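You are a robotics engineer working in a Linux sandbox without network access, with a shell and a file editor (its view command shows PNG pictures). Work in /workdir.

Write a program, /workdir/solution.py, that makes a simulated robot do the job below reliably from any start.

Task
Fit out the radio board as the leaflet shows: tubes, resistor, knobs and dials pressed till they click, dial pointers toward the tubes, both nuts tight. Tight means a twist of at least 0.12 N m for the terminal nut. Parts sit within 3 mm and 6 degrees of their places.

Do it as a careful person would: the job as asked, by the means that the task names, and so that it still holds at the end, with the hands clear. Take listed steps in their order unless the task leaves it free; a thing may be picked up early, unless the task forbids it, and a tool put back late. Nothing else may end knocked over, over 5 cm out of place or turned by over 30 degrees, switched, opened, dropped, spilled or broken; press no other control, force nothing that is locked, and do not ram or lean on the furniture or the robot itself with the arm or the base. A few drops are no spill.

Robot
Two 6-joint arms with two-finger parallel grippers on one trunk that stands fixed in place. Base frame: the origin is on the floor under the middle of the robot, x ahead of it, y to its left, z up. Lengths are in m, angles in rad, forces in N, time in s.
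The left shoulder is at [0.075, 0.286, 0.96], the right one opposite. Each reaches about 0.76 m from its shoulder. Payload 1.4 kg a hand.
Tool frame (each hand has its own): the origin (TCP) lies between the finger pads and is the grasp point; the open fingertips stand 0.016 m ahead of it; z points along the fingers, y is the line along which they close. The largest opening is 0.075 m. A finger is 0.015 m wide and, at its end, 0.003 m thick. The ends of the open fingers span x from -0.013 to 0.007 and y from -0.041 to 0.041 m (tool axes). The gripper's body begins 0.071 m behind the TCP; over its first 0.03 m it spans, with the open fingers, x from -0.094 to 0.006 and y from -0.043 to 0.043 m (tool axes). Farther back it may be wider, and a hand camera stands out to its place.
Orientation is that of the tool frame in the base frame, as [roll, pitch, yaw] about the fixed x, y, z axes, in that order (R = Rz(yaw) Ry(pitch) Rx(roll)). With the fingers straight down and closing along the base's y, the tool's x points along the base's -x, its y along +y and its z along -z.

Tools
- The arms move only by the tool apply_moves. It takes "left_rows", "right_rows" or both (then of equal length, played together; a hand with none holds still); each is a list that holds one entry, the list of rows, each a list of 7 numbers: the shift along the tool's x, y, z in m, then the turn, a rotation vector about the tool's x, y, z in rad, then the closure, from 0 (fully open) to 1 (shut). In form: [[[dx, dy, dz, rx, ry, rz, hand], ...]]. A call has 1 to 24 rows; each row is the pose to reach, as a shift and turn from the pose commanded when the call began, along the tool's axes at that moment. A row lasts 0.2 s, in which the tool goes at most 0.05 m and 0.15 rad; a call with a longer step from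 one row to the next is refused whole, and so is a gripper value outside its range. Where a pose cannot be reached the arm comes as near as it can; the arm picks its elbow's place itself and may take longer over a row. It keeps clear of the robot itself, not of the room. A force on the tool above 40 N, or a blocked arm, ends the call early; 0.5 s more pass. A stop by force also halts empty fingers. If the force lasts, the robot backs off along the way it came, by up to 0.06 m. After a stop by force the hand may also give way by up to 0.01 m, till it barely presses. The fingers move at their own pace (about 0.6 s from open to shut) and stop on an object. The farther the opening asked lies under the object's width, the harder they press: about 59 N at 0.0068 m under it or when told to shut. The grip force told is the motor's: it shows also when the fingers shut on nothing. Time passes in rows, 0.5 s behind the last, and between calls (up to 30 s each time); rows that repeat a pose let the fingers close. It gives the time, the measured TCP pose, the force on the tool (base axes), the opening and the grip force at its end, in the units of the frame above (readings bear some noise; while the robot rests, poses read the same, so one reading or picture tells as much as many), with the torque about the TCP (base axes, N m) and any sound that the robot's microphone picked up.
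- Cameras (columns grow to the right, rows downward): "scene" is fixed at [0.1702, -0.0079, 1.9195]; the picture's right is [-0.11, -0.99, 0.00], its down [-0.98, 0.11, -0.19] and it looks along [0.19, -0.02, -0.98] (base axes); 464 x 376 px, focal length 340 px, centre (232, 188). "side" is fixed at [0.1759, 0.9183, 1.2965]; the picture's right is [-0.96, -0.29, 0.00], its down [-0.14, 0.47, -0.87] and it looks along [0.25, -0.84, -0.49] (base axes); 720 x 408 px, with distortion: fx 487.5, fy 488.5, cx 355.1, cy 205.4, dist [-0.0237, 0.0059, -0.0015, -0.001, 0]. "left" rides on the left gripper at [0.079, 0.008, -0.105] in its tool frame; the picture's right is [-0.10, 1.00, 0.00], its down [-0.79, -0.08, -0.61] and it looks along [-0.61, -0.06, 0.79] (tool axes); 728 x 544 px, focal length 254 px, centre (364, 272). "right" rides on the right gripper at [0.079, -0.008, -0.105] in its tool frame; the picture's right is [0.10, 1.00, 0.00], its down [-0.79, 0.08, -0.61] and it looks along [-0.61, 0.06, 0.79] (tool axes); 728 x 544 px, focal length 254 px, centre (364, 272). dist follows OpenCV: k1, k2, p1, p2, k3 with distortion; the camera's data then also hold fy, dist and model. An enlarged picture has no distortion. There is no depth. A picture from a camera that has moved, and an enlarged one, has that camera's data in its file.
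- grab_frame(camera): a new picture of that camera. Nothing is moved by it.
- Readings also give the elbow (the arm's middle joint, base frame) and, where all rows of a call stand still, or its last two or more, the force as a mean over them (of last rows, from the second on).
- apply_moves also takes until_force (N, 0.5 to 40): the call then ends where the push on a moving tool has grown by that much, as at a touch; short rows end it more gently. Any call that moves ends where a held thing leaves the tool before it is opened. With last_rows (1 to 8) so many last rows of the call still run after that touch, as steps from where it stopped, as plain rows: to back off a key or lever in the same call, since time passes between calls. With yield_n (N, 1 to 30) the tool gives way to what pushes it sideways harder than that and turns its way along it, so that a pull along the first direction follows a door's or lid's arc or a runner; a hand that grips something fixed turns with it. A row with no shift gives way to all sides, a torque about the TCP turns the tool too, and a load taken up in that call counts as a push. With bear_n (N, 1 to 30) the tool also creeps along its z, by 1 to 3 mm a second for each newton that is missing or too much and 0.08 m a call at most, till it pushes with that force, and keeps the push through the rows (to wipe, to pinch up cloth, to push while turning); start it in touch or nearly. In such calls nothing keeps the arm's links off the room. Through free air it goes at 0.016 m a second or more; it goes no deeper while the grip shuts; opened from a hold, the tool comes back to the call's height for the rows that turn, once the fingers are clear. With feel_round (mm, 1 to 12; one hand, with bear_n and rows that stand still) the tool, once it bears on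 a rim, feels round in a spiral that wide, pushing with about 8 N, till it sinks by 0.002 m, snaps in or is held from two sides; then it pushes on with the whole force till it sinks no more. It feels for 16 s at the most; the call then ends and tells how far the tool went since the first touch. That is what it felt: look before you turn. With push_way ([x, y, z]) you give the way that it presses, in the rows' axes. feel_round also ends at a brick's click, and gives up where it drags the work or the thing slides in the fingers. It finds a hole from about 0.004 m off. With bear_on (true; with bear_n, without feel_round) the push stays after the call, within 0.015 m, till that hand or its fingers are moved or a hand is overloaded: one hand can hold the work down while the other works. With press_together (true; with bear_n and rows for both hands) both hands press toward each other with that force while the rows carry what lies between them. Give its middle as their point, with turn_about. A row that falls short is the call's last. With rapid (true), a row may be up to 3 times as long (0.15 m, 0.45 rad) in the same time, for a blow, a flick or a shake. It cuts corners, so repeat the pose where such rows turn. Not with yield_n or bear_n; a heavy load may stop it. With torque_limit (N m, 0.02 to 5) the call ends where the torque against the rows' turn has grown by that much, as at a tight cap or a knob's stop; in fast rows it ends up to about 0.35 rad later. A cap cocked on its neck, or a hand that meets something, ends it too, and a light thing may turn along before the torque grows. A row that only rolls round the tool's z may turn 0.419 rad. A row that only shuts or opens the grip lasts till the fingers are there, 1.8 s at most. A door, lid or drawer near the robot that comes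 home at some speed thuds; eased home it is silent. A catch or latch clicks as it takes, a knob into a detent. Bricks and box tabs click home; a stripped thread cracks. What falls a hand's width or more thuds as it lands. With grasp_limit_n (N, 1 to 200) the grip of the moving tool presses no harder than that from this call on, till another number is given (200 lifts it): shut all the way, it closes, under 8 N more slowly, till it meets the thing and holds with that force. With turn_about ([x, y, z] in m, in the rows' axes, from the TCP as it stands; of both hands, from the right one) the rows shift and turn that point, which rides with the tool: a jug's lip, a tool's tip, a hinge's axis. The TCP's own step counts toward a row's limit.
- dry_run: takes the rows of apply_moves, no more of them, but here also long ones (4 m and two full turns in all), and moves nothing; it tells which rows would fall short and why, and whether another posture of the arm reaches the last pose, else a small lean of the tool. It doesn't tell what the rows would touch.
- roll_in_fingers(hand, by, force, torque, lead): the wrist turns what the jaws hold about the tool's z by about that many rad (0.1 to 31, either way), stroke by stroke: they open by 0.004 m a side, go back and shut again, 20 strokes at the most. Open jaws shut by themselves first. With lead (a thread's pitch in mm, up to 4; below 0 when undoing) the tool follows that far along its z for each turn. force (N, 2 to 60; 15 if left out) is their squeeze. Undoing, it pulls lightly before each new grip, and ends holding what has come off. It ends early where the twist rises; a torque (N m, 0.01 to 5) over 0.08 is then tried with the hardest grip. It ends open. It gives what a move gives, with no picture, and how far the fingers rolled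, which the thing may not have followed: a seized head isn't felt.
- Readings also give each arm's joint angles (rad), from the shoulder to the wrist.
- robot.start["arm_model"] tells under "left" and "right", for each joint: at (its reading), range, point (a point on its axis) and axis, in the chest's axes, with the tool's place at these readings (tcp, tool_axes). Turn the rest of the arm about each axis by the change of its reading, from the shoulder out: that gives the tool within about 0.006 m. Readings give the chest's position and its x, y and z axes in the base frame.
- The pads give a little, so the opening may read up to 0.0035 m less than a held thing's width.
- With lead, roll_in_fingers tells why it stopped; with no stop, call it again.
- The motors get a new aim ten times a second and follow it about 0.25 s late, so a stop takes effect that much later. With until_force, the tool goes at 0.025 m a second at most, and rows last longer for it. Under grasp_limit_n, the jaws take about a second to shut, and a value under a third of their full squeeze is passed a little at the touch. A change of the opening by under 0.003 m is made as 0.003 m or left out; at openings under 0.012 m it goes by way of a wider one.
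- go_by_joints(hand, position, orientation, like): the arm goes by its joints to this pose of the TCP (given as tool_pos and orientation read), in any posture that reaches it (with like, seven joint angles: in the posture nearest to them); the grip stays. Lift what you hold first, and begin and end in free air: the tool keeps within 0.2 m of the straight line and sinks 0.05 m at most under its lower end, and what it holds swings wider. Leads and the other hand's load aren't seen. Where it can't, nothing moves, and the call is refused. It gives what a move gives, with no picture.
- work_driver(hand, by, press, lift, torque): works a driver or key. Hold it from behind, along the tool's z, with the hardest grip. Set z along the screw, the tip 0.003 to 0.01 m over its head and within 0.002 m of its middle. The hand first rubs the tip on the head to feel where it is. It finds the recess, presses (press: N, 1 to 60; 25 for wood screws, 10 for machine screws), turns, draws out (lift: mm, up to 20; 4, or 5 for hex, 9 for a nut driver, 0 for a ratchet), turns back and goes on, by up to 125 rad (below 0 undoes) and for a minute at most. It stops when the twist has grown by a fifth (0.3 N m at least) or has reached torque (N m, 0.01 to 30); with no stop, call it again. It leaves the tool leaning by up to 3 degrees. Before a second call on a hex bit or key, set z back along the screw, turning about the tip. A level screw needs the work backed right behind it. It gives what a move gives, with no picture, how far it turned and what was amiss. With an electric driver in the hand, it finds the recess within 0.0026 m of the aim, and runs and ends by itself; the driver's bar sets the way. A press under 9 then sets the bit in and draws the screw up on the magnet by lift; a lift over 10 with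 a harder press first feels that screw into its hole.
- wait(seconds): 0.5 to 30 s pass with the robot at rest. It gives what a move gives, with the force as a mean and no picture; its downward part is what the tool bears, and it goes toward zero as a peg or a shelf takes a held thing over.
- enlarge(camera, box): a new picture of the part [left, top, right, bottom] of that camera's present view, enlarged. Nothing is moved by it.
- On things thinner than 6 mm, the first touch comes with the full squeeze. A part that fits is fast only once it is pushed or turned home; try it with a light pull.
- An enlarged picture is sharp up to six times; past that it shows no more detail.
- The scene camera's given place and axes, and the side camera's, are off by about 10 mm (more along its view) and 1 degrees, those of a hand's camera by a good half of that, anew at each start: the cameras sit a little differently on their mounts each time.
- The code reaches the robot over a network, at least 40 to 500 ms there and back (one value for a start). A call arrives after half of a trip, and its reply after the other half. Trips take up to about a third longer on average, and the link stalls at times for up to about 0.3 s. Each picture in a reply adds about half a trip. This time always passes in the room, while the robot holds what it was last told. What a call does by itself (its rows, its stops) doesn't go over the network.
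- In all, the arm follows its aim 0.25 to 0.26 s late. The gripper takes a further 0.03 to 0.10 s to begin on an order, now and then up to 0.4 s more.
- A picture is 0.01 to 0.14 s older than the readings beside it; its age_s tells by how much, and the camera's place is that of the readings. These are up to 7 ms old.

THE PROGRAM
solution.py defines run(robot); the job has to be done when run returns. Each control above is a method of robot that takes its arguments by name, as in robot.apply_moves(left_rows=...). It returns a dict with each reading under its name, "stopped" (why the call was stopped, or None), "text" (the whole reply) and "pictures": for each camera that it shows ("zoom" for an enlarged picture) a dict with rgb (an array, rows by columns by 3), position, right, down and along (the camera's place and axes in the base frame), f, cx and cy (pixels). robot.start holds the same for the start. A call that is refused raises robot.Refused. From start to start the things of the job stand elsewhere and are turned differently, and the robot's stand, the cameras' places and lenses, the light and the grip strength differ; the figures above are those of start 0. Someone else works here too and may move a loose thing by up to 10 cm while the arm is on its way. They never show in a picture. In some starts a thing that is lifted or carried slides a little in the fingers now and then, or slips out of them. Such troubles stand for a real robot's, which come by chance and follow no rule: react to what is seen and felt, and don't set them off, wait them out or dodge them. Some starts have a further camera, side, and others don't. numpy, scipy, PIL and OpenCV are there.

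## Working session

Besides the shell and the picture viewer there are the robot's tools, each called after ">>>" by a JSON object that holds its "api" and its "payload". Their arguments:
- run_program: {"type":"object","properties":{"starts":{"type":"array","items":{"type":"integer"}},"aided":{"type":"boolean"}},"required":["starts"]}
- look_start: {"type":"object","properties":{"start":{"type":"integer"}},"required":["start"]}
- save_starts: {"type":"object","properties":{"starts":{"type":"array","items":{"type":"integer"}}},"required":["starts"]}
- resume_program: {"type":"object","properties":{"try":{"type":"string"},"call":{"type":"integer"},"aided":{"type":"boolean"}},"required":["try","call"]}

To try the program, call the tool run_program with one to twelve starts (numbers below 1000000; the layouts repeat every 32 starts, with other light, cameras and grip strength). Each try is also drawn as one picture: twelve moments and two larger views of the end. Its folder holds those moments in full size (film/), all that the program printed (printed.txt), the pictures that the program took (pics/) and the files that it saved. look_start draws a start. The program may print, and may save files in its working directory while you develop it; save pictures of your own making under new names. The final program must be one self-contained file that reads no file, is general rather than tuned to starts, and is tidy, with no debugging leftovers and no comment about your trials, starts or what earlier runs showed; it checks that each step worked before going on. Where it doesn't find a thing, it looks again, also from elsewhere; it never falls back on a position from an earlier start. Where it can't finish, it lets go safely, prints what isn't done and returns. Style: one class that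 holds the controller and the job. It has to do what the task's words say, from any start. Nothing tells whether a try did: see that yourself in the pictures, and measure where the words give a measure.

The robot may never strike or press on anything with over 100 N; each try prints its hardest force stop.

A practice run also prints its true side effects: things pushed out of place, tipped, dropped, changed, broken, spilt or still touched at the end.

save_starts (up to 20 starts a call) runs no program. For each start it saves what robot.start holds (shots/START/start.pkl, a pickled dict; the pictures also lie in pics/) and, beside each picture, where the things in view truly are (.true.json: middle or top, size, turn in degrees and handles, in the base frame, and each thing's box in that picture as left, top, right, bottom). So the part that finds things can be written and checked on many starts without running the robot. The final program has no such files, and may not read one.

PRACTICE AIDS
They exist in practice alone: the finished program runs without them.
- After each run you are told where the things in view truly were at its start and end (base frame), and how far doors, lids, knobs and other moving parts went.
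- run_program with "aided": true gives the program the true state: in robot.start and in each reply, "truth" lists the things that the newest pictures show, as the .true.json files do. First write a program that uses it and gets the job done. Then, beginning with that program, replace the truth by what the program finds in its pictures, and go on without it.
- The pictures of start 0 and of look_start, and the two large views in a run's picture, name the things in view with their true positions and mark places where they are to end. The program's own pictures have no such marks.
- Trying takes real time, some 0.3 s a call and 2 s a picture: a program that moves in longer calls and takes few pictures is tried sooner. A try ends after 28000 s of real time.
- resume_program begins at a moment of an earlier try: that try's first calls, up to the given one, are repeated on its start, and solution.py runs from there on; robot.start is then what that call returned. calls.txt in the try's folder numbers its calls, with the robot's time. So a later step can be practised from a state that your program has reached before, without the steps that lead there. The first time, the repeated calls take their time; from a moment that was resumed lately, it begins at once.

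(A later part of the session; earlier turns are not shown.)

```bash
cd /workdir && cat src/e_find.py
```

```text
    # Finding things

    def survey(self):
        """Views of the whole table from both hands."""
        views = []
        for hand, side in SIDE.items():
            for x, y, heading, lean in OUTLOOKS:
                angles = self.solve(hand, shift(x, y * side, 0.98) @ pointing(heading * side, lean))
                if not np.isnan(angles).any() and self.clearances(hand, angles, self.obstacles(hand)).min() > 15 * MM:
                    self.travel(hand, angles)
                    views.append(self.hide_hand(self.look(hand, box=WIDE)))
        return views

    def view_of(self, points, elevation, distance, earlier):
        """Go and look at these points from about this elevation, and from another side than in the earlier views."""
        middle = points.mean(0)

        def cost(rays):
            alike = sum(np.maximum(unit(rays) @ unit(view.pose[:3, 3] - middle) - 0.75, 0) for view in earlier)
            return 2 * abs(np.arcsin(unit(rays)[:, 2]) - elevation) + 4 * length(rays) + 6 * alike

        _, angles, hand = min((self.vantage(hand, middle, cost, distance) for hand in SIDE), key=first_of)
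        if angles is None:
            raise Failed("there is no place to look from")
        self.travel(hand, angles)
        return self.hide_hand(self.look(hand, points))

    def search(self, views, parts, least):
        """Find in these views where the given parts lie, if they show with at least this merit; tells whether all do."""
        fixed = self.walls + [place_block(self.board, BOARD_BLOCKS[0])]
        for view in views:
            view.wood, view.usual = wood_map(view, self.table, fixed + self.racks)
        maps = {height * MM: tint_maps(views, height * MM) for height in (7, 17, 35, 60)}
        for kind_of_part in KINDS.values():
            lost = [part for part in parts if part.kind is kind_of_part]
            if lost:
                taken = fixed + [item for part in self.parts if part.pose is not None
                                 for item in blocks_of(part.kind, part.pose)]
                poses = search_parts(views, maps, kind_of_part, self.table, taken, self.doubt, len(lost), least)
                # Those nearest to the row of sockets go first, before tall tubes stand beside them.
                poses.sort(key=lambda pose: length(((invert(self.board) @ pose)[:2, 3] - (0, 0.1)) * (0.4, 1)))
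                for part, pose in zip(lost, poses):
                    part.pose, part.last_seen = pose, middle_of(part.kind, pose)
                note('found', kind_of_part.name, [middle_of(kind_of_part, pose) * 1e3 for pose in poses])
        return all(part.pose is not None for part in parts)

    def calibrate_scene(self):
        """Correct the fixed camera's pose by how it sees the board."""
        whole = to_view(self.robot.start["pictures"]["scene"])
        middle, size = project(whole, self.board[:3, 3]), np.array(whole.clear.shape[::-1])
        corner = np.clip(middle - size / 5, 0, 0.6 * size)
        box = np.round(np.r_[corner, corner + 0.4 * size], 2).tolist()
        view = to_view(self.robot.enlarge(camera="scene", box=box)["pictures"]["zoom"])
        fit = search_board(view, [self.board] + spot_board(view)[:3])
        note('scene', fit and (fit.share, S(invert(self.board) @ fit.pose)))
        close = fit and abs(heading_of(invert(self.board) @ fit.pose)) < 10 * DEG
        self.scene_pose = self.board @ invert(fit.pose) @ whole.pose if close else whole.pose

    def overview(self):
        """The fixed camera's view of the table, with both arms parked."""
        for hand in SIDE:
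            self.park(hand)
        view = to_view(self.robot.grab_frame(camera="scene")["pictures"]["scene"])
        view.pose = self.scene_pose
        for hand in SIDE:
            for centre, radius in zip(*self.balls(hand, PARKED, OPENING)):
                hide(view, square_round(centre, radius))
        return view

    def take_stock(self):
        """Calibrate the arms and find the board, its surroundings and the parts."""
        for hand, arm in self.arms.items():
            arm.width = 0.0
            self.play(hand, [PARKED])
        for hand in SIDE:
            self.calibrate_arm(hand)
        self.calibrate_scene()
        views = self.survey()
        self.walls, self.racks, self.table = spot_furniture(views, self.board)
        self.doubt = 0.15 * np.clip(length(MAP - self.board[:3, 3]) / 0.1 - 5.2, 0, 1.5)
        self.search(views, self.parts, 0.4)

    def examine(self, part):
        """Look closely at a loose part, from several sides if need be; tells whether it is really there."""
        kind_of_part, views = part.kind, []
        for remaining in (2, 1, 0):
            elevation = 24 if kind_of_part.extras else 55
            views.append(self.view_of(corners_of(kind_of_part, part.pose, 20 * MM), elevation * DEG, (0.16, 0.4), views))
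            middle = shift(*middle_of(kind_of_part, part.pose))
            ends = (0,) if is_upright(part.pose) else (0, np.pi)
            fits = [max((check_part(views, kind_of_part, shift(*shake) @ middle @ turn(Z, end) @ invert(middle) @ part.pose)
                         for shake in np.array([(0, 0), (1, 0), (-1, 0), (0, 1), (0, -1)]) * 9 * MM), key=first_of)
                    for end in ends]
            share, pose = max(fits, key=first_of)
            lead = np.inf
            if kind_of_part.period and share > 0.5 and pose[2, 2] > -0.3:
                lead, spun = max((find_spin(views[-1], kind_of_part, self.refit(views[-1], kind_of_part, pose).pose)
                                  for good, pose in fits if good > 0.8 * share), key=first_of)
                pose = spun if lead > 1 else pose
            note('examine', views[-1].hand, [fit[0] for fit in fits], lead, (middle_of(kind_of_part, pose) - middle[:3, 3]) * 1e3)
            if share > 0.45:
                part.pose, part.last_seen = pose, middle_of(kind_of_part, pose)
                if (share > 0.6 or len(views) > 1) and (lead > 2 or not remaining):
                    return True
            elif len(views) > 1 or share < 0.3:
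                break
        return False

    def likely_places(self, part):
        """Where to look for a lost part: at what has changed, where it was last, round there and then everywhere."""
        before, self.scene, part.pose = self.scene, self.overview(), None
        if part.last_seen is not None:
            below = np.r_[part.last_seen[:2], TABLE + 0.025]
            changes = spot_changes(before, self.scene, self.table)
            note('changes', [point * 1e3 for point in changes])
            yield from sorted(changes, key=lambda point: length((point - part.origin)[:2]) < 0.025)[:3]
            yield below
            views = []
            for _ in range(3):
                views.append(self.view_of(square_round(below, 0.13), 70 * DEG, (0.28, 0.45), views))
            if self.search(views, [part], 0.5):
                yield part.last_seen
        for _ in range(3):
            if self.search(self.survey(), [part], 0.3):
                yield part.last_seen
        raise Failed("it is not to be found")

    def identify(self, part, point):
        """Look at a point from three sides; gives the part's pose if it lies there, in whatever way, or else None."""
        part.pose, views, reach = None, [], part.kind.height / 2 + 15 * MM
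        things = self.things()
        self.reserved = [block(shift(*point), 0, 0, -0.05, 0.03, reach)]
        with suppress(Failed):
            for elevation in (60, 40, 40):
                views.append(self.view_of(square_round(point, reach + 20 * MM), elevation * DEG, (0.18, 0.4), views))
        self.reserved = []
        share, pose = find_pose(views, part.kind, point, things) if len(views) > 1 else (0, None)
        note('identify', point * 1e3, share, pose is not None and (middle_of(part.kind, pose) * 1e3, np.arccos(pose[2, 2].clip(-1, 1)) / DEG))
        self.doubt += 0.12 * (length((MAP - point)[..., :2]) < 0.03) * (share < 0.5)
        return pose if share > 0.5 else None

    def locate(self, part):
        """Make sure where and how a loose part lies."""
        places = self.likely_places(part)
        while part.pose is None or not self.examine(part):
            part.pose = self.identify(part, next(places))
        part.origin = part.last_seen

    def refit(self, view, kind_of_part, pose):
        """Fit a resting part closely, near a known pose."""
        return fit_part(view, kind_of_part, pose, resting(kind_of_part, pose, 4, 1, 0.4, 6), (7, 4, 2, 1), 0.3 * MM)

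    def fit_board(self, view):
        """The board's pose as it shows in a view, whatever may hide some of it."""
        arm, clear = self.arms[view.hand], view.clear.copy()
        self.hide_hand(view)
        for part in self.parts:
            pose = self.tool(view.hand, view.angles) @ invert(arm.grasp) if part is arm.held else part.pose
            for item in [] if pose is None else blocks_of(part.kind, pose):
                hide(view, block_points(item))
        for spread, reaches in ((3, (6, 3, 1.5, 0.8, 0.5)), (8, (14, 9, 6, 3, 1.5, 0.8, 0.5))):
            fit = fit_edges([view], board_edges, self.board, certainty(spread, spread, 2, 0.4, 0.4, spread / 6), reaches)
            note('  board', S(invert(self.board) @ fit.pose), fit.share, fit.count)
            if fit.share > 0.35 or fit.sought < 40:
                view.clear = clear
                if fit.share <= 0.35:
                    return self.board
                if length((fit.pose - self.board)[:2, 3]) > 7 * MM:
                    self.move_board(fit.pose)
                return fit.pose
        self.board_lost = True
        raise Failed("the board does not show where it was")

    def see_held(self, hand, around=None):
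        """Measure how the part sits in the fingers, in a view that also shows the surroundings of a point."""
        arm = self.arms[hand]
        kind_of_part = arm.held.kind
        points = corners_of(kind_of_part, self.tool(hand) @ invert(arm.grasp), 8 * MM)
        view = self.look(hand, points if around is None else np.vstack([points, square_round(around, 0.06)]))
        tool, taken = self.tool(hand, view.angles), invert(arm.first_grasp)
        steady, slid = (fit_part(view, kind_of_part, tool @ taken,
                                 reframe(certainty(slide, 1.5, slide, 0.7, swivel, 0.7), taken), reaches, 0.3 * MM)
                        for slide, swivel, reaches in ((1.5, 0.6, (4, 2, 1, 0.6)), (6, 8, (12, 7, 4, 2, 1, 0.6))))
        fit = slid if slid.share > steady.share + 0.06 else steady
        lead, spun = find_spin(view, kind_of_part, fit.pose) if len(kind_of_part.marks) else (0, fit.pose)
        spin = heading_of(invert(fit.pose) @ spun)
        pose = fit.pose @ turn(Z, 0.4 * spin * (lead > 2) if abs(spin) < 7 * DEG else spin * (lead > 3))
        note('  held', S(arm.first_grasp @ invert(tool) @ pose), (steady.share, slid.share), lead)
        if fit.share < 0.33:
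            raise Failed("it does not show in the fingers")
        arm.grasp = invert(pose) @ tool
        arm.first_grasp = arm.grasp if fit is slid else invert(pose) @ fit.pose @ arm.first_grasp
        return view

    def posture_to_show(self, hand):
        """Motor angles that turn the foot of the held part toward the camera of the other, parked hand."""
        arm, draw, count = self.arms[hand], self.random.uniform, 20000
        camera, foot = self.camera(OTHER[hand], PARKED), invert(arm.grasp)
        rays = unit(np.c_[draw(-1.15, 1.15, count), draw(-0.85, -0.2, count), np.ones(count)])
        tools = shift(*carry(camera, rays * draw(0.2, 0.34, (count, 1))).T) @ to_pose(
            np.c_[0 * rays, Rotation.random(count, self.random).as_rotvec()]) @ arm.grasp
        angles, sight = self.solve(hand, tools), unit((arm.grasp @ invert(tools) @ camera)[:, :3, 3])
        costs = (6 * abs(np.arccos(-sight[:, 2]) - 35 * DEG) + 0.4 * length(angles - arm.target)
                 + np.exp(-np.minimum(angles - LOWEST, HIGHEST - angles) / 0.12).sum(1))
        best = np.argsort(costs)[:min(np.isfinite(costs).sum(), 300)]
        lines, balls = carry(foot, sight[best, None] * np.linspace(0.02, 0.2, 10)[:, None]), hand_balls(arm.width)
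        hidden = (length(lines[:, :, None] - balls[:, :3]) - balls[:, 3]).min((1, 2)) < 8 * MM
        cramped = self.clearances(hand, angles[best], self.obstacles(hand)).min(1) < 30 * MM
        if cramped.all():
            raise Failed("there is no room to show its pins")
        return angles[best[np.argmin(hidden + 2 * cramped)]]

    def see_pins(self, hand):
        """Measure the spin of a held coil with the other hand's camera: from its own, the coil hides its pins."""
        arm = self.arms[hand]
        kind_of_part = arm.held.kind
        for _ in range(3):
            self.travel(hand, self.posture_to_show(hand))
            pose = self.tool(hand) @ invert(arm.grasp)
            view = self.hide_hand(self.look(OTHER[hand], corners_of(kind_of_part, pose, 15 * MM)))
            fit = fit_edges([view], lambda eye: solid_edges(kind_of_part.solid, eye, np.array(SHINY), 1.5 * MM), pose,
                            resting(kind_of_part, pose, 6, 6, 2, 2), (14, 9, 5, 3, 1.5, 1), 0.3 * MM)
            lead, spun = find_spin(view, kind_of_part, fit.pose)
            spin = turn(Z, -heading_of(invert(pose) @ spun))
            note('pins', S(invert(pose) @ fit.pose), fit.share, lead, heading_of(spin) / DEG)
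            if fit.share > 0.4 and lead > 4:
                arm.grasp, arm.first_grasp = spin @ arm.grasp, spin @ arm.first_grasp
                return

    def measure(self, hand, seat):
        """Where the held part is, in the board's frame."""
        view = self.see_held(hand, (self.board @ seat)[:3, 3])
        return invert(self.fit_board(view)) @ self.tool(hand, view.angles) @ invert(self.arms[hand].grasp)

    def see_seated(self, part, hand=None):
        """How far a part on the board is off its known pose, and that pose, as this hand or a fresh view shows it."""
        points = np.vstack([square_round(part.pose[:3, 3], 0.06), corners_of(part.kind, part.pose, 5 * MM)])
        view = self.hide_hand(self.look(hand, points)) if hand else self.view_of(points, 45 * DEG, (0.16, 0.4), [])
        seat = invert(self.board) @ part.pose
        expected = self.fit_board(view) @ seat
        # The mount holds it from the sides, which settles what one view leaves open.
        fit = fit_part(view, part.kind, expected, resting(part.kind, expected, 1, 3, 1.5, 3), (6, 3, 1.5, 1), 0.2 * MM)
        note('seated', S(invert(expected) @ fit.pose), fit.share)
        return invert(expected) @ fit.pose if fit.share > 0.3 else None, expected
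```

```bash
cd /workdir && cat src/f_handle.py src/g_job.py; cat dev/full.py dev/tap.py
```

```text
    # Handling

    def aimed(self, hand):
        return self.tool(hand, self.arms[hand].target)

    def grip(self, hand, width):
        arm = self.arms[hand]
        arm.width = width
        self.play(hand, [arm.target], arm.force)
        return self.reply[hand + "_width"]

    def glide(self, hand, pose, spacing=8 * MM, force=FREE):
        """Move the tool straight to a pose."""
        self.play(hand, self.line(hand, self.aimed(hand), pose, spacing), force)

    def bear(self, hand, force, steps=3):
        """Push with a force, by aiming as far off as the soft joints give."""
        self.play(hand, [self.arms[hand].target] * steps, force)

    def close_in(self, hand, part, grasp):
        """Bring the tool by sight to a pose in a resting part's frame, going on only while it is in line."""
        back, lead = BACK_OFF, np.zeros(3)
        goal = part.pose @ grasp @ shift(z=-back)
        self.travel(hand, self.solve(hand, goal))
        for _ in range(6):
            view = self.hide_hand(self.look(hand, corners_of(part.kind, part.pose, 8 * MM)))
            fit = self.refit(view, part.kind, part.pose)
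            if fit.share < 0.33 or length(fit.pose[:3, 3] - part.pose[:3, 3]) > 12 * MM:
                raise Failed("it is no longer where it was")
            part.pose, tool = fit.pose, self.tool(hand, view.angles)
            miss = (invert(tool) @ part.pose @ grasp @ shift(z=-back))[:3, 3]
            note('  see', fit.share, back * 1e3, miss * 1e3, lead * 1e3)
            if not back and length(miss * (1, 0.6, 1)) < 1.7 * MM:
                return
            lead += 0.6 * (invert(tool) @ goal)[:3, 3] * (not back, 1, not back)
            back = max(back - 2 * BACK_OFF / 3, 0) if abs(miss[1]) < 0.6 * GAP else back
            goal = part.pose @ grasp @ shift(z=-back)
            self.glide(hand, goal @ shift(*lead))
        if back:
            raise Failed("the hand does not get in line with it")

    def drag(self, part, hand, touch, way):
        """Draw a part that no grasp reaches toward open ground, under the shut fingertips."""
        self.grip(hand, 0)
        self.close_in(hand, part, invert(part.pose) @ shift(z=2 * HOVER) @ part.pose @ touch)
        self.glide(hand, shift(z=-2 * HOVER) @ self.aimed(hand), 1.5 * MM, (0, 0, -2.5))
        part.pose = shift(*way) @ part.pose
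        self.glide(hand, shift(*way) @ self.aimed(hand), 4 * MM, (0, 0, -2.5))
        self.bear(hand, FREE)
        self.glide(hand, shift(z=LIFT) @ self.aimed(hand))

    def take(self, hand, part, grasp):
        """Close in on a part and grip it."""
        arm = self.arms[hand]
        self.grip(hand, jaws(part.kind, GAP))
        self.close_in(hand, part, grasp)
        width = self.grip(hand, 0)
        note('gripped', width * 1e3)
        if not -5 * MM < width - jaws(part.kind, 0) < 2 * MM:
            self.grip(hand, jaws(part.kind, GAP))
            raise Failed("the fingers did not close on it properly")
        arm.grasp = arm.first_grasp = centred(invert(part.pose) @ self.tool(hand))
        arm.held, part.pose = part, None

    def pick(self, hand, part, grasp):
        """Take a part, lift it and see how it sits in the fingers."""
        self.take(hand, part, grasp)
        self.glide(hand, shift(z=LIFT) @ self.aimed(hand))
        self.see_held(hand)

    def let_go(self, hand, pose):
        """Leave the held part at this pose."""
        arm = self.arms[hand]
        self.bear(hand, FREE, 2)
        part, arm.held = arm.held, None
        part.pose, part.last_seen = pose, middle_of(part.kind, pose)
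        self.grip(hand, jaws(part.kind, GAP))
        self.glide(hand, self.aimed(hand) @ shift(z=-BACK_OFF))

    def set_down(self, hand, stopovers=None):
        """Put the held part on the bare table, where it can be taken up well again."""
        arm, part = self.arms[hand], self.arms[hand].held
        pose = self.destination(hand, *(stopovers or self.stopovers(part)), LIFT)
        if pose is None:
            raise Failed("there is no room to put it down")
        self.travel(hand, self.solve(hand, shift(z=LIFT) @ pose @ arm.grasp))
        self.see_held(hand)
        self.glide(hand, shift(z=5 * MM) @ pose @ arm.grasp)
        self.glide(hand, shift(z=-1.5 * MM) @ pose @ arm.grasp, 2 * MM)
        self.let_go(hand, pose)
        note('down', np.arccos(pose[2, 2].clip(-1, 1)) / DEG, describe(pose @ arm.grasp))
        if abs(np.cos(part.kind.tilts[:, 0]) - pose[2, 2]).min() > 1e-4:
            self.park(hand)
            part.pose = None

    def align(self, hand, seat, play):
        """Bring the held part by sight to a pose on the board."""
        arm, goal = self.arms[hand], self.aimed(hand)
        for gain in (1, 0.7, 0.5, 0.5, 0.5, 0.5):
            self.ease_in(hand, goal, shift(z=-HOVER) @ goal)
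            seen = self.measure(hand, seat)
            miss = to_step(invert(seen) @ settle_spin(arm.held.kind, seat, seen))
            note(' align', (seen - seat)[:3, 3] * 1e3, miss[3:] / DEG)
            if length(miss[:3]) > 25 * MM or length(miss[3:]) > 25 * DEG:
                raise Failed("it has shifted in the fingers")
            if length((seen - seat)[:3, 3] * (1, 1, 0.2)) < play and length(miss[3:] * (1, 1, 0.7)) < 1.5 * DEG:
                break
            goal = goal @ invert(arm.grasp) @ to_pose(gain * miss) @ arm.grasp
        return seen

    def enter(self, hand, spot, seat):
        """Lower the held part into its mount; where it lands beside it, lift it and correct the aim."""
        self.travel(hand, self.solve(hand, self.board @ shift(z=spot.headroom) @ seat @ self.arms[hand].grasp))
        if spot.headroom > spot.entry + 20 * MM:
            self.align(hand, shift(z=spot.headroom) @ seat, 2.5 * MM)
        self.glide(hand, shift(z=spot.entry + HOVER - spot.headroom) @ self.aimed(hand))
        offset = np.zeros(2)
        for attempt, spin in enumerate(np.array([0, 0, 4, -4, 0, 8, -8]) * DEG * bool(spot.kind.extras)):
            seen = self.align(hand, shift(*offset, spot.entry + HOVER) @ seat @ turn(Z, spin), 1 * MM)
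            top = self.aimed(hand)
            self.glide(hand, shift(z=spot.lowered - (seen - seat)[2, 3]) @ top, 2 * MM)
            if spot.guided:
                self.bear(hand, (0, 0, -4), 4)
            miss = (self.measure(hand, seat) - seat)[:3, 3]
            note(' probe', miss * 1e3, self.reply[hand + '_wrist_force'], self.sounds[-2:])
            if spot.guided and spot.entry - miss[2] > max(2.5 * MM, 0.32 * spot.entry) and length(miss[:2]) < 4 * MM:
                return self.glide(hand, shift(z=-spot.lowered) @ self.aimed(hand), force=(0, 0, -4))
            if not spot.guided and miss[2] < spot.lowered + 4 * MM and length(miss[:2]) < 1.5 * MM:
                return None
            self.glide(hand, top)
            offset = np.clip(offset - 0.6 * miss[:2] + self.random.normal(size=2) * 0.25 * MM * attempt, -3 * MM, 3 * MM)
        raise Failed("it does not go into its place")

    def press(self, hand):
        """Push the held part harder and harder; tells whether it clicked."""
        for force in PUSHES:
            if "snap" not in str(self.sounds):
                with suppress(Stopped):
                    self.bear(hand, force)
                note(' press', force, self.sounds[-1], self.reply[hand + '_wrist_force'], self.reply['stopped'] and 'stop')
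        return "snap" in str(self.sounds)

    def press_home(self, hand, part, seat):
        """Press the held part until it clicks. Where no click is heard, a light pull tells whether it is fast."""
        height = 0.0
        if not self.press(hand):
            self.bear(hand, FREE)
            height = (self.measure(hand, seat) - seat)[2, 3]
            self.glide(hand, shift(z=height + 8 * MM) @ self.aimed(hand), 3 * MM)
            part.seated = (self.measure(hand, seat) - seat)[2, 3] < height + 3 * MM
            note(' pull', height * 1e3, part.seated)
            if not part.seated:
                raise Failed("it does not click")
            self.glide(hand, shift(z=-8 * MM) @ self.aimed(hand))
        self.let_go(hand, self.board @ shift(z=height) @ seat)
        if height > 1.5 * MM:
            raise Failed("it sticks short of its place")

    def insert(self, hand, part, pose):
        """Put the held part in its place, let go of it and make sure that it is there."""
        seat = invert(self.board) @ pose
        self.sounds = []
        self.enter(hand, part.place, seat)
        if part.place.snaps:
            part.seated = True
            return self.press_home(hand, part, seat)
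        self.let_go(hand, self.board @ seat)
        for witness in (hand, None):
            error, _ = self.see_seated(part, witness)
            if error is not None and length(error[:3, 3]) < 3 * MM and length(to_step(error)[3:]) < 5 * DEG:
                part.seated = True
                return None
        part.pose = part.pose if error is None else part.pose @ error
        raise Failed("it does not sit right")

    def press_again(self, part):
        """Take a part that sticks in its mount anew, and press it home."""
        options = [(cost, hand, grasp) for hand in SIDE for grasp, cost in zip(*self.holds(hand, part, part.pose, LIFT))]
        if not options:
            raise Failed("no grasp reaches it")
        _, hand, grasp = min(options, key=first_of)
        seat = invert(self.board) @ part.pose
        seat[2, 3] = part.place.seat[2, 3]
        self.sounds = []
        self.take(hand, part, grasp)
        self.press_home(hand, part, seat)

    # Tightening

    def plan_strokes(self, part):
        """The hand, and its grasps in clockwise order, that give the longest free stroke round a nut."""
        seat, best = self.board @ part.place.seat, (0, None, None)
        for hand in SIDE:
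            obstacles = self.obstacles(hand, without=part)
            for lean in np.arange(-0.6, 1.1, 0.1):
                grasps = (shift(z=part.kind.grip[1:].mean()) @ pointing(-np.arange(NOTCHES) * 2 * np.pi / NOTCHES, lean)
                          @ shift(2.5 * MM, 0, -8.5 * MM))
                free = sum(self.rate_poses(hand, shift(z=depth) @ seat @ grasps, obstacles, jaws(part.kind, 4 * MM))
                           for depth in (0, -THREAD, LIFT)) < 15
                runs = np.array([np.roll(free, -k) for k in range(NOTCHES // 2)]).cumprod(0).sum(0)
                merit = (runs.max() - 3) * (1 - 0.3 * abs(lean))
                if merit > best[0]:
                    best = merit, hand, np.roll(grasps, -runs.argmax(), 0)[:runs.max()]
        if best[1] is None:
            raise Failed("there is no room to turn it")
        note('strokes', best[1], len(best[2]), describe(seat @ best[2][len(best[2]) // 2]))
        return best[1:]

    def sweep(self, hand, poses):
        """Pass through these tool poses; gives the twist about the vertical that is felt at the end."""
        angles = self.solve(hand, poses)
        if np.isnan(angles).any(1).all():
            raise Failed("the way leads out of reach")
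        self.play(hand, angles[~np.isnan(angles).any(1)])
        return self.reply[hand + "_ft_torque"][2]

    def tighten(self, part):
        """Run a nut down in a light grip, which slips once it is seated, and then pull it tight in a hard one."""
        hand, grasps = self.plan_strokes(part)
        loose, middle = jaws(part.kind, 4 * MM), len(grasps) // 2
        seat = self.board @ part.place.seat
        part.pose = shift(z=part.pose[2, 3] - seat[2, 3]) @ seat
        self.grip(hand, loose)
        self.travel(hand, self.solve(hand, shift(z=LIFT) @ part.pose @ grasps[middle]))
        self.glide(hand, shift(z=12 * MM) @ part.pose @ grasps[middle])
        self.glide(hand, self.see_seated(part, hand)[1] @ grasps[middle])
        self.sweep(hand, self.aimed(hand) @ invert(grasps[middle]) @ grasps[:middle][::-1])
        advance, idle, passes = PITCH * (len(grasps) - 1) / NOTCHES, [], 0
        for stroke in range(int(1.8 * THREAD / advance) + 4):
            if stroke % round(PITCH / advance) == 0:
                error, pose = self.see_seated(part, hand)
                if error is None:
                    raise Failed("it does not show on its post")
                part.pose, pose = part.pose @ shift(z=error[2, 3]), pose @ shift(z=error[2, 3])
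            nearly_down = len(idle) > 1 and seat[2, 3] - part.pose[2, 3] > THREAD - 1.2 * MM
            way = pose @ shift(z=-np.linspace(0, advance, len(grasps))) @ grasps
            self.grip(hand, jaws(part.kind, -1.8 * MM))
            idle.append(self.sweep(hand, way[:-2] if nearly_down else way))
            if nearly_down:
                twist = self.pull_tight(hand, pose, way[-3], np.median(idle))
                passes = passes + 1 + (twist > AMPLE_TWIST) if twist > TWIST else 0
            note(' stroke', stroke, (seat - part.pose)[2, 3] * 1e3, idle[-1], passes, self.reply[hand + '_width'])
            self.grip(hand, loose)
            if passes >= 4:
                return self.glide(hand, shift(z=LIFT) @ self.aimed(hand))
            if not passes:
                part.pose, pose = part.pose @ shift(z=-advance), pose @ shift(z=-advance)
            self.sweep(hand, way[-3 if nearly_down else -1::-1])
        raise Failed("it does not get tight")

    def pull_tight(self, hand, pose, tool, idle):
        """Turn a nut on by small steps in the hardest grip; gives the highest twist that it has borne."""
        self.grip(hand, 0)
        highest = 0.0
        for angle in np.arange(3, 16, 3) * DEG:
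            twist = self.sweep(hand, pose @ turn(Z, [-angle, -angle]) @ invert(pose) @ tool) - idle
            note('  twist', twist, self.sounds[-1])
            highest = max(highest, twist)
            if highest > AMPLE_TWIST or (angle > 5 * DEG and highest < 0.4 * TWIST):
                break
        return highest

    # The job

    def withdraw(self, hand):
        """Draw a hand out of whatever it was at. What may be fast on the board is let go, never lifted."""
        arm = self.arms[hand]
        if arm.held and arm.held.seated:
            self.let_go(hand, self.tool(hand) @ invert(arm.grasp))
        if arm.held and self.reply[hand + "_width"] < arm.held.kind.grip[0]:
            arm.held.last_seen, arm.held = middle_of(arm.held.kind, self.tool(hand) @ invert(arm.grasp)), None
        if self.clearances(hand, arm.target, self.obstacles(hand)).min() < 8 * MM:
            if not arm.held and self.reply[hand + "_gripper_force"] > 3 and self.reply[hand + "_width"] > 3 * MM:
                self.grip(hand, min(self.reply[hand + "_width"] + 2 * GAP, OPENING))
            ways = [shift(z=LIFT) @ self.aimed(hand), self.aimed(hand) @ shift(z=-LIFT)][::1 if arm.held else -1]
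            for pose in [way for way in ways if not np.isnan(self.solve(hand, way)).any()][:1]:
                self.glide(hand, pose)

    def recover(self):
        """After a mishap: draw the hands back, find the board if it is lost and put down what is still held."""
        for hand in SIDE:
            self.withdraw(hand)
        if self.board_lost:
            hand = "right" if self.arms["left"].held else "left"
            for each in (OTHER[hand], hand):
                self.park(each)
            try:
                self.overlook_board(hand)
            finally:
                self.play(hand, [PARKED])
        for hand, arm in self.arms.items():
            if arm.held:
                self.set_down(hand)

    def persist(self, step, part):
        """Repeat a step until it tells that it is done or one trouble keeps coming back; tells whether it got there."""
        troubles, troubled = [], False
        for _ in range(14):
            try:
                if troubled:
                    self.recover()
                    troubled = False
                if step(part):
                    return True
            except (Failed, self.robot.Refused) as trouble:
                print(f"{part.kind.name}: {trouble}")
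                troubles, troubled = troubles + [str(trouble)], True
                if troubles.count(troubles[-1]) > 3:
                    break
        return False

    def fetch(self, part, stopovers=None):
        """Pick a part up, drawing it out first if need be; gives the hand and the stopovers, if it needs one."""
        for _ in range(5):
            self.locate(part)
            plan = self.plan_pick(part, stopovers)
            if plan:
                hand, grasp, stopovers = plan
                note('grasp', hand, describe(part.pose @ grasp))
                self.pick(hand, part, grasp)
                return hand, stopovers
            plan = self.plan_drag(part)
            if plan:
                self.drag(part, *plan)
            elif stopovers:
                break
            else:
                self.make_room(part)
        raise Failed("no grasp reaches it")

    def move_aside(self, part, reserved):
        """Put a part on the open table, clear of these obstacles."""
        self.reserved = reserved
        stopovers, self.reserved = self.stopovers(part), []
        self.set_down(*self.fetch(part, stopovers))

    def make_room(self, part):
        """Move the loose part aside that is most in the way of reaching this one."""
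        middle = middle_of(part.kind, part.pose)
        loose = {length(middle_of(other.kind, other.pose) - middle): other for other in self.parts
                 if other is not part and other.pose is not None and not other.seated}
        if min(loose, default=1) > 0.16:
            raise Failed("it is out of reach")
        self.move_aside(loose[min(loose)], [block(shift(*middle), 0, 0, -0.1, 0.1, 0.16)])

    def keep_reachable(self, part):
        """Move a part to the open table if those fitted before it would shut it in."""
        before = self.parts[:[other is part for other in self.parts].index(True)]
        if part.pose is None or not before or length((invert(self.board) @ part.pose)[:2, 3] / (0.36, 0.27)) > 1:
            return True
        poses = [other.pose for other in before]
        for other in before:
            other.pose = self.board @ other.place.seat
        shut_in = all(self.holds(hand, part, part.pose, LIFT)[1].min(initial=np.inf) > 4.5 for hand in SIDE)
        reserved = [item for other in before for item in blocks_of(other.kind, other.pose)]
        for other, pose in zip(before, poses):
            other.pose = pose
        if shut_in:
            note('shut in', part.kind.name)
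            self.move_aside(part, reserved)
        return True

    def fit(self, part):
        """Take a part to its place, or to a stopover if no single grasp does; tells whether it is fitted."""
        if not part.seated:
            hand, stopovers = self.fetch(part)
            if part.kind.extras:
                self.see_pins(hand)
            seat = (self.board @ part.place.seat)[None]
            pose = None if stopovers else self.destination(hand, seat, 0, part.place.headroom)
            if pose is None:
                self.set_down(hand, stopovers)
                return False
            note('insert', describe(pose @ self.arms[hand].grasp))
            self.insert(hand, part, pose)
        elif part.place.snaps:
            self.press_again(part)
        if part.kind.name == "nut":
            self.tighten(part)
        return True

    def build(self):
        try:
            self.take_stock()
            self.scene = self.overview()
            for part in self.parts:
                if not self.persist(self.keep_reachable, part):
                    self.recover()
            for part in self.parts:
                note('==', part.kind.name)
                self.scene = self.overview()
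                part.done = self.persist(self.fit, part)
                if not part.done:
                    break
        except (Failed, self.robot.Refused) as trouble:
            print(f"Cannot go on: {trouble}")
        self.finish()
        missing = [part.kind.name for part in self.parts if not part.done]
        print("Not done: " + ", ".join(missing) if missing else "The radio is fitted out.")

    def finish(self):
        """Let go of everything and draw both arms back."""
        for _ in range(3):
            try:
                self.recover()
                for hand in SIDE:
                    self.park(hand)
                return
            except (Failed, self.robot.Refused) as trouble:
                print(f"Drawing back: {trouble}")


def run(robot):
    RadioBuilder(robot).build()
import builtins
def print(*a): note('!!', *a)
def run(robot):
    tap, b = harness(robot); TAP[0] = tap; bugs = [0]; t0 = time.process_time()
    def guard(f):
        def g(part):
            try: return f(part)
            except (Failed, robot.Refused): raise
            except Exception as e:
                note('BUG', traceback.format_exc()); bugs[0] += 1; raise Failed('bug ' + repr(e))
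        return g
    def flush(): open('notes.txt', 'w').write('\n'.join(NOTES) + '\n')
    try:
        if not CHECKPOINT:
            b.take_stock(); checkpoint(tap, b)
            for part in b.parts: b.persist(guard(b.keep_reachable), part)
        for k, part in enumerate(b.parts):
            if part.done: continue
            if all(a.held is None for a in b.arms.values()): checkpoint(tap, b)
            note('==', k, part.kind.name, 't', b.reply['time_s'], 'cpu', time.process_time() - t0); tries = [0]
            def step(p):
                tries[0] += 1
                return tries[0] > 7 or guard(b.fit)(p)
            part.done = b.persist(step, part) and tries[0] <= 7
            if not part.done: b.finish()
            flush()
            if bugs[0] > 6 or sum(not p.done for p in b.parts[:k + 1]) > 3: break
        b.finish()
    except Exception: note('BUG', traceback.format_exc())
    flush(); finish(tap, b)
    builtins.print('not done', [k for k, p in enumerate(b.parts) if not p.done], 'troubles', sum('!!' in n for n in NOTES), 'bugs', sum('BUG' in n for n in NOTES))


import pickle, time, os, sys, base64, zlib, traceback
np.set_printoptions(precision=2, suppress=True, linewidth=200)
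def S(T): return to_step(T) / np.repeat([MM, DEG], 3)
class Tap:
    def __init__(s, robot):
        s._r = robot; s.start = robot.start; s.Refused = robot.Refused; s.n = 0; s.log = []; s.truth = robot.start.get('truth'); s.views = []; s.tag = ''
    def __getattr__(s, name):
        def call(**kw):
            s.n += 1
            r = getattr(s._r, name)(**kw)
            s.log.append(dict(n=s.n, name=name, kw=kw, tag=s.tag, reply={k: v for k, v in r.items() if k != 'pictures'},
                              pics={k: {a: b for a, b in p.items() if a != 'rgb'} for k, p in (r.get('pictures') or {}).items()}))
            if r.get('truth'): s.truth = r['truth']
            return r
        return call
def harness(robot):
    tap = Tap(robot); b = RadioBuilder.__new__(RadioBuilder)
    if CHECKPOINT:
        st = pickle.loads(zlib.decompress(base64.b64decode(CHECKPOINT)))
        tap.n = st.pop('n'); tap.start = dict(tap.start, pictures=st.pop('lens'))
        for p in tap.start['pictures'].values(): p['rgb'] = np.zeros(p.pop('shape'), np.uint8)
        b.__init__(tap); b.__dict__.update(st)
        for p, pl in zip(b.parts, PLACES): p.kind, p.place = pl.kind, pl
    else: b.__init__(tap)
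    look = b.look
    def logged(hand, *a, **kw):
        v = look(hand, *a, **kw)
        tap.views.append(dict(n=tap.n, tag=tap.tag, hand=hand, angles=v.angles, pose=v.pose, errors=b.arms[hand].errors, width=b.reply[hand + '_width'], target=b.arms[hand].target, grasp=b.arms[hand].grasp)); return v
    b.look = logged
    return tap, b
def state(tap, b):
    st = {k: v for k, v in b.__dict__.items() if k != 'robot' and not callable(v)}
    st['reply'] = {k: v for k, v in st['reply'].items() if k not in ('pictures', 'truth', 'arm_model')}
    st['n'] = tap.n; st['lens'] = {k: dict({a: c for a, c in p.items() if a != 'rgb'}, shape=p['rgb'].shape) for k, p in tap.start['pictures'].items()}
    for p in b.parts: p.kind = p.place = None
    data = pickle.dumps(st)
    for p, pl in zip(b.parts, PLACES): p.kind, p.place = pl.kind, pl
    return data
def checkpoint(tap, b, name=''):
    open(f'ck_{tap.n}.pkl', 'wb').write(state(tap, b))
    if name: print('checkpoint', name, tap.n)
def finish(tap, b):
    pickle.dump(dict(log=tap.log, views=tap.views, arms={h: SimpleNamespace(errors=a.errors) for h, a in b.arms.items()}, board=b.board_history, sightings=b.sightings), open('log.pkl', 'wb'))
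def describe(T):
    z = T[:3, 2]; return 'lean %.0f to %.0f cam %.0f tilt %.0f' % (np.arccos(-z[2]) / DEG, np.arctan2(z[1], z[0]) / DEG, np.arcsin(-T[2, 0]) / DEG, np.arcsin(T[2, 1]) / DEG)
def fmt(x):
    if isinstance(x, (float, np.floating)): return '%.2f' % x
    if isinstance(x, np.ndarray): return '[' + ' '.join('%.1f' % v for v in x.ravel()) + ']'
    if isinstance(x, dict): return ' '.join(k[0] + ':' + fmt(v) for k, v in x.items())
    if isinstance(x, (list, tuple)): return '(' + ' '.join(fmt(v) for v in x) + ')'
    return str(x)
NOTES = []; TAP = [None]
def note(*a):
    t = TAP[0]; NOTES.append((f'{t.n} ' if t else '') + ' '.join(fmt(x) for x in a))
```

```bash
cd /workdir && cat dev/x11.py; cat dev/nts.py; wc -l runs/028_start*/notes.txt; python dev/nts.py 028_start37 0 9999 '^\d+ +(sight|held|board|found)' | cut -c1-220 | head -150
```

```text
import builtins
def print(*a): note("!!", *a)
def run(robot):
    tap, b = harness(robot); TAP[0] = tap; t0 = time.process_time(); drops = []
    def flush(): open('notes.txt', 'w').write('\n'.join(NOTES) + '\n'); pickle.dump(drops, open('drops.pkl', 'wb'))
    NAME = {'silvered tube': 'silvered', 'amber tube': 'amber', 'can': 'can', 'dial': 'dial', 'knob': 'knob', 'nut': 'nut', 'resistor': 'resistor'}
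    def truths(part):
        return [(t['centre'], t.get('tilt'), t.get('yaw')) for t in (tap.truth['things'] if isinstance(tap.truth, dict) else tap.truth) if NAME.get(part.kind.name, part.kind.name) in t['name']]
    def guard(f):
        def g(part):
            if b.reply['time_s'] > LIMIT: return True
            try: return f(part)
            except (Failed, robot.Refused): raise
            except Exception as e:
                note('BUG', traceback.format_exc()); raise Failed('bug ' + repr(e))
        return g
    ident = b.identify
    def identify(part, point):
        n0 = len(tap.views); part.pose = None; things = b.things(); c0 = time.process_time(); r = ident(part, point)
        drops.append(dict(what='identify', kind=part.kind.name, point=point, things=things, views=[v['n'] for v in tap.views[n0:]], pose=r, truth=truths(part), board=b.board, cpu=time.process_time() - c0)); return r
    b.identify = identify
    over = b.overview
    def overview():
        v = over(); drops.append(dict(what='scene', n=tap.n, pose=v.pose, clear=np.packbits(v.clear > 0), truth=tap.truth)); return v
    b.overview = overview
    rng = np.random.default_rng(int(abs(robot.start['pictures']['scene']['position'][0]) * 1e6))
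    def drop(part):
        hand, st = b.fetch(part); arm = b.arms[hand]
        pose = None if st else b.destination(hand, (b.board @ part.place.seat)[None], 0, part.place.headroom)
        goal = shift(z=part.place.headroom) @ pose if pose is not None else shift(z=LIFT) @ b.destination(hand, *(st or b.stopovers(part)), LIFT)
        got = []; play = b.play; b.park(OTHER[hand]); b.play = lambda h, path, force=FREE: got.append(path)
        try: b.travel(hand, b.solve(hand, goal @ arm.grasp))
        finally: b.play = play
        way = np.vstack([arm.target, got[0]]); s = np.r_[0, np.cumsum(abs(np.diff(way, axis=0) / JOINT_STEP).max(1))]
        dense = np.array([np.interp(np.linspace(0, s[-1], int(s[-1] * 1.3) + 4), s, way[:, j]) for j in range(6)]).T
        k = int(rng.uniform(0.15, 0.85) * (len(dense) - 2)) + 1
        rows = dense[1:k + 3]; rows = rows[-20:]
        if k + 2 > 20: b.play(hand, [rows[0]])
        steps = to_step(invert(chain(arm.aim)[-1]) @ chain(rows)[-1]); closure = np.ones(len(rows)); closure[-3:] = 0.1
        try: b.reply = tap.apply_moves(**{hand + '_rows': [np.c_[steps, closure].tolist()]}, rapid=True)
        except robot.Refused as e: note('refused', e); b.grip(hand, OPENING)
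        arm.aim, arm.target = None, b.angles(hand); arm.width = OPENING
        part.last_seen = middle_of(part.kind, b.tool(hand) @ invert(arm.grasp)); arm.held = None
        note('DROP', part.kind.name, part.last_seen * 1e3, b.reply['stopped'], b.reply.get('heard'))
        b.grip(hand, 0); return True
    def find(part):
        b.locate(part); note('LOCATED', middle_of(part.kind, part.pose) * 1e3, np.arccos(part.pose[2, 2].clip(-1, 1)) / DEG, 'truth', [(np.array(c) * 1e3, t) for c, t, y in truths(part)]); return True
    b.tighten = lambda part: None
    LIMIT = 900
    try:
        b.take_stock(); checkpoint(tap, b); b.scene = b.overview()
        coil = b.parts[5 + rng.integers(3)]
        note('== coil'); b.persist(guard(b.fit), coil); b.finish()
        odd = [b.parts[k] for k in rng.permutation([rng.choice([8, 9]), 11, rng.choice([13, 14]), rng.choice([15, 16])])]
        rest = [b.parts[k] for k in rng.permutation([0, 4, 10, 5 if coil is not b.parts[5] else 6])]
        for part in odd + rest:
            if b.reply['time_s'] > LIMIT: break
            note('==', part.kind.name, 't', b.reply['time_s'], 'cpu', time.process_time() - t0)
            b.scene = b.overview()
            if b.persist(guard(drop), part):
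                try: guard(find)(part)
                except Failed as e: note('!!', e)
            b.finish(); flush()
        for part in odd + rest:
            if part.pose is not None and not is_upright(part.pose) and part in odd and b.reply['time_s'] < LIMIT + 100:
                LIMIT = 1050; note('== fit', part.kind.name, 't', b.reply['time_s']); b.scene = b.overview()
                b.persist(guard(b.fit), part); b.finish(); flush()
    except Exception: note('BUG', traceback.format_exc())
    flush(); finish(tap, b)
    builtins.print('troubles', sum('!!' in n for n in NOTES), 'bugs', sum('BUG' in n for n in NOTES))
import sys,re
run,a,b=sys.argv[1],int(sys.argv[2]),int(sys.argv[3]); skip=sys.argv[4] if len(sys.argv)>4 else '^$'
for l in open(f'/workdir/runs/{run}/notes.txt'):
    m=re.match(r'(\d+) ',l)
    if m and a<=int(m[1])<=b and not re.search(skip,l): print(l.rstrip()[:140])
   262 runs/028_start32/notes.txt
   335 runs/028_start33/notes.txt
   356 runs/028_start34/notes.txt
   190 runs/028_start35/notes.txt
   308 runs/028_start36/notes.txt
   255 runs/028_start37/notes.txt
   149 runs/028_start40/notes.txt
   304 runs/028_start42/notes.txt
   300 runs/028_start43/notes.txt
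    91 runs/028_start45/notes.txt
   195 runs/028_start46/notes.txt
   281 runs/028_start48/notes.txt
  3026 total
43 scene (0.67 [-11.1 -4.0 -12.5 -0.3 0.6 -0.4])
74 == coil
76 examine right (0.93) 0.34 [-1.1 0.5 0.8]
78 examine right (0.94) 2.79 [-1.0 1.0 0.0]
78 plan l:(2125 0.02) r:(1630 0.00) direct (0.00 right)
78 grasp right lean 24 to 58 cam 24 tilt 0
81   see 0.91 45.00 [2.0 -4.0 -2.9] [0.0 0.0 0.0]
83   see 0.91 45.00 [-0.4 -0.3 -0.8] [0.0 0.2 0.0]
85   see 0.91 15.00 [-0.2 1.3 1.6] [0.0 0.3 0.0]
87   see 0.91 0.00 [0.1 -0.2 -0.2] [0.0 0.4 0.0]
88 gripped 28.60
93 pins [1.0 0.3 -3.2 0.7 0.9 -0.0] 0.87 22.64 15.00
93 destination 0.00
93 insert lean 24 to 98 cam 24 tilt 0
98  align [-2.3 2.2 -2.9] [-0.5 -0.7 0.1]
100  align [-0.2 1.1 -0.6] [-0.2 0.1 -0.3]
102  align [0.6 -1.5 2.2] [0.4 0.3 -0.0]
104  align [0.0 -0.0 0.2] [-0.2 -0.1 0.3]
107  probe [0.5 -0.5 10.2] (0.20 -0.40 7.60) (None None)
110  align [-0.2 -0.1 -0.4] [-0.1 -0.3 0.2]
113  probe [-1.9 0.4 1.9] (-2.40 -2.00 0.50) (None None)
118 seated [-1.4 -0.3 2.7 0.1 -0.5 0.6] 0.85
120 seated [-1.0 -0.7 2.4 0.3 -0.5 0.1] 0.83
121 == knob t 216.60 cpu 31.55
124 examine right (0.96) inf [0.9 -0.9 -0.1]
124 plan l:(0 99.00) r:(1612 1.00) direct (1.24 right)
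124 grasp right lean 35 to -4 cam 35 tilt -0
127   see 0.85 45.00 [-1.7 -0.9 1.4] [0.0 0.0 0.0]
129   see 0.86 15.00 [-1.4 1.9 1.0] [0.0 -0.7 0.0]
131   see 0.96 0.00 [-1.0 -0.5 -0.0] [0.0 -0.5 0.0]
132 gripped 23.80
134 destination 0.24
135 DROP knob [436.2 -165.3 879.6] None thud
139 changes ([496.8 -227.7 765.0] [378.5 -490.7 765.0] [510.0 -262.3 765.0] [457.9 -218.4 765.0])
145 identify [496.8 -227.7 765.0] 0.69 ([503.9 -229.4 752.4] 90.00)
147 examine right (0.74 0.76) inf [-1.1 -0.6 -0.1]
147 LOCATED [502.8 -230.0 752.4] 89.99 truth (([602.0 -216.0 750.0] 0) ([507.0 -230.0 753.0] 90))
148 == can t 259.60 cpu 39.84
151 examine left (0.93) inf [1.2 -0.5 -0.8]
151 plan l:(677 0.02) r:(151 4.39) direct (0.17 left)
151 grasp left lean 24 to -90 cam 24 tilt 0
154   see 0.91 45.00 [-0.9 2.6 -0.3] [0.0 0.0 0.0]
156   see 0.87 15.00 [-0.8 -0.1 -0.1] [0.0 1.2 0.0]
158   see 0.87 0.00 [-0.0 -0.2 -1.7] [0.0 1.3 0.0]
159 gripped 47.80
161 destination 0.01
162 DROP can [355.6 -3.9 896.2] None None
166 changes ([350.4 46.8 765.0] [232.3 191.1 765.0] [287.3 176.0 765.0] [215.7 256.7 765.0])
173 identify [350.4 46.8 765.0] 0.55 ([346.6 52.1 803.6] 157.81)
175 examine right (0.34 0.39) inf [17.9 -1.6 -0.2]
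177 examine right (0.29 0.30) inf [17.8 -1.6 -0.2]
185 identify [287.3 176.0 765.0] 0.40 ([284.6 151.8 799.5] 64.04)
192 identify [215.7 256.7 765.0] 0.26 ([194.1 280.8 773.5] 0.07)
199 identify [355.6 -3.9 765.0] 0.55 ([372.0 13.3 793.1] 82.13)
201 examine right (0.46 0.39) inf [-7.6 11.1 -0.1]
204 examine left (0.47 0.39) inf [-0.2 0.1 -0.1]
204 LOCATED [364.3 24.6 792.9] 82.14 truth (([390.0 23.0 788.0] 90) ([222.0 408.0 773.0] 0))
205 == nut t 376.00 cpu 69.91
208 examine right (0.90) inf [1.2 -1.2 -0.1]
208 plan l:(0 99.00) r:(1987 0.83) direct (0.92 right)
208 grasp right lean 28 to -94 cam 28 tilt -0
211   see 0.86 45.00 [0.1 0.5 0.6] [0.0 0.0 0.0]
213   see 0.89 15.00 [-1.8 0.5 0.5] [0.0 1.0 0.0]
215   see 0.92 0.00 [-1.8 0.4 -0.1] [0.0 1.1 0.0]
217   see 0.92 0.00 [-0.9 -0.5 0.4] [-1.0 1.1 -0.2]
218 gripped 21.80
220 destination 0.07
221 DROP nut [301.2 -305.0 796.7] None None
225 changes ([670.4 494.5 765.0] [605.0 514.6 765.0])
231 identify [670.4 494.5 765.0] 0.22 ([683.7 516.4 756.5] 59.42)
237 identify [605.0 514.6 765.0] 0.10 ([598.3 511.1 746.4] 0.00)
245 identify [301.2 -305.0 765.0] 0.27 ([282.9 -304.8 771.2] 67.51)
257 identify [292.2 -359.6 746.5] 0.90 ([293.2 -360.6 746.4] 179.93)
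259 examine right (0.80 0.80) inf [-0.8 -0.1 -0.0]
259 LOCATED [292.4 -360.8 746.4] 179.91 truth (([296.0 -362.0 747.0] 180))
260 == dial t 473.40 cpu 103.94
263 examine right (0.85) 18.21 [3.0 -1.3 -0.8]
263 plan l:(0 99.00) r:(1636 0.40) direct (inf left)
263 detour (38.75 right) 38.00
263 grasp right lean 40 to -1 cam 40 tilt -0
266   see 0.91 45.00 [43.0 56.8 38.9] [0.0 0.0 0.0]
268   see 0.93 45.00 [35.3 20.1 38.7] [0.0 34.8 0.0]
270   see 0.92 45.00 [38.2 5.5 39.7] [0.0 45.8 0.0]
272   see 0.93 45.00 [39.6 3.4 40.2] [0.0 49.3 0.0]
274   see 0.93 15.00 [40.4 5.2 40.6] [0.0 51.1 0.0]
276   see 0.93 15.00 [34.6 1.9 39.0] [0.0 55.1 0.0]
278 gripped 0.00
282 examine right (0.00) inf [0.0 0.0 0.0]
284 changes ([266.3 -475.8 765.0] [312.0 -476.0 765.0] [808.9 354.8 765.0])
290 identify [266.3 -475.8 765.0] 0.30 ([285.4 -470.5 757.5] 115.97)
296 identify [312.0 -476.0 765.0] 0.00 ([312.0 -476.0 761.0] 0.00)
304 identify [808.9 354.8 765.0] 0.19 ([829.9 353.0 761.5] 148.52)
312 identify [699.0 -352.7 765.0] 0.83 ([700.7 -351.8 751.1] 0.09)
314 examine right (0.85) 21.18 [-1.1 1.7 -0.1]
314 plan l:(0 99.00) r:(1632 0.42) direct (inf left)
314 detour (38.77 right) 38.00
314 grasp right lean 41 to 9 cam 41 tilt -0
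317   see 0.91 45.00 [20.1 51.0 64.2] [0.0 0.0 0.0]
319   see 0.93 45.00 [17.4 20.4 62.8] [0.0 32.2 0.0]
321   see 0.92 45.00 [17.8 6.0 63.4] [0.0 43.3 0.0]
323   see 0.92 45.00 [19.6 2.6 63.1] [0.0 46.8 0.0]
325   see 0.93 15.00 [16.8 5.3 64.2] [0.0 48.6 0.0]
327   see 0.92 15.00 [13.9 3.7 62.8] [0.0 52.4 0.0]
331 examine right (0.88) 20.77 [-0.7 -1.3 -0.9]
331 plan l:(0 99.00) r:(1758 0.42) direct (inf left)
331 detour (38.74 right) 38.00
331 grasp right lean 40 to 7 cam 40 tilt -0
334   see 0.92 45.00 [11.6 49.2 70.5] [0.0 0.0 0.0]
336   see 0.93 45.00 [9.6 16.6 67.1] [0.0 29.5 0.0]
338   see 0.93 45.00 [12.9 7.2 69.4] [0.0 39.0 0.0]
340   see 0.93 45.00 [13.8 3.1 69.7] [0.0 43.1 0.0]
342   see 0.93 15.00 [8.9 5.2 70.2] [0.0 45.1 0.0]
344   see 0.92 15.00 [11.0 5.2 71.4] [0.0 48.9 0.0]
348 examine right (0.00) inf [0.0 0.0 0.0]
350 changes ([656.6 -309.8 765.0] [633.6 634.8 765.0] [219.2 610.7 765.0] [198.1 -271.0 765.0])
356 identify [656.6 -309.8 765.0] 0.35 ([658.4 -308.5 757.7] 116.04)
364 identify [633.6 634.8 765.0] 0.11 ([628.9 642.1 757.5] 116.00)
370 identify [219.2 610.7 765.0] 0.00 ([219.2 610.7 752.0] 0.00)
377 identify [698.8 -351.7 765.0] 0.73 ([697.4 -350.7 751.5] 0.06)
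379 examine right (0.90) 14.94 [0.5 -2.0 -1.2]
379 plan l:(0 99.00) r:(1685 0.49) direct (inf left)
379 detour (38.78 right) 38.00
379 grasp right lean 40 to 8 cam 40 tilt 0
382   see 0.91 45.00 [-125.2 141.4 318.3] [0.0 0.0 0.0]
384   see 0.90 45.00 [-130.0 37.7 335.6] [0.0 84.6 0.0]
386   see 0.91 45.00 [-132.0 32.7 334.3] [0.0 107.0 0.0]
388   see 0.91 45.00 [-133.9 19.2 334.9] [0.0 125.6 0.0]
390   see 0.92 45.00 [-132.1 20.3 333.5] [0.0 138.3 0.0]
392   see 0.92 45.00 [-132.4 17.2 332.6] [0.0 150.0 0.0]
395 examine right (0.92) 16.23 [0.1 0.2 0.1]
395 plan l:(0 99.00) r:(1707 0.72) direct (inf left)
395 detour (39.04 right) 38.00
395 grasp right lean 42 to -26 cam 42 tilt 0
398   see 0.91 45.00 [-99.2 -225.2 257.3] [0.0 0.0 0.0]
400   see 0.92 45.00 [-98.0 -91.8 256.2] [0.0 -136.9 0.0]
402   see 0.92 45.00 [-96.7 -34.2 258.0] [0.0 -190.8 0.0]
404   see 0.92 45.00 [-97.2 -10.7 259.3] [0.0 -211.8 0.0]
406   see 0.92 45.00 [-93.6 -6.5 261.2] [0.0 -218.2 0.0]
408   see 0.93 45.00 [-92.6 -4.1 261.7] [0.0 -222.1 0.0]
411 == amber tube t 699.10 cpu 158.99
414 examine left (0.88 0.38) inf [-1.3 -0.2 -0.0]
414 plan l:(1855 0.24) r:(1744 0.22) direct (0.78 left)
414 grasp left lean 26 to -79 cam -20 tilt -15
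417   see 0.80 45.00 [-59.1 -152.0 142.8] [0.0 0.0 0.0]
419 examine left (0.89 0.41) inf [-1.2 1.2 -0.1]
419 plan l:(1887 0.21) r:(1710 0.20) direct (0.78 left)
419 grasp left lean 28 to -72 cam -19 tilt -19
422   see 0.81 45.00 [-56.5 -144.2 156.0] [0.0 0.0 0.0]
424 examine left (0.87 0.51) inf [-1.9 -1.7 -0.1]
424 plan l:(1822 0.18) r:(1796 0.19) direct (0.92 left)
```

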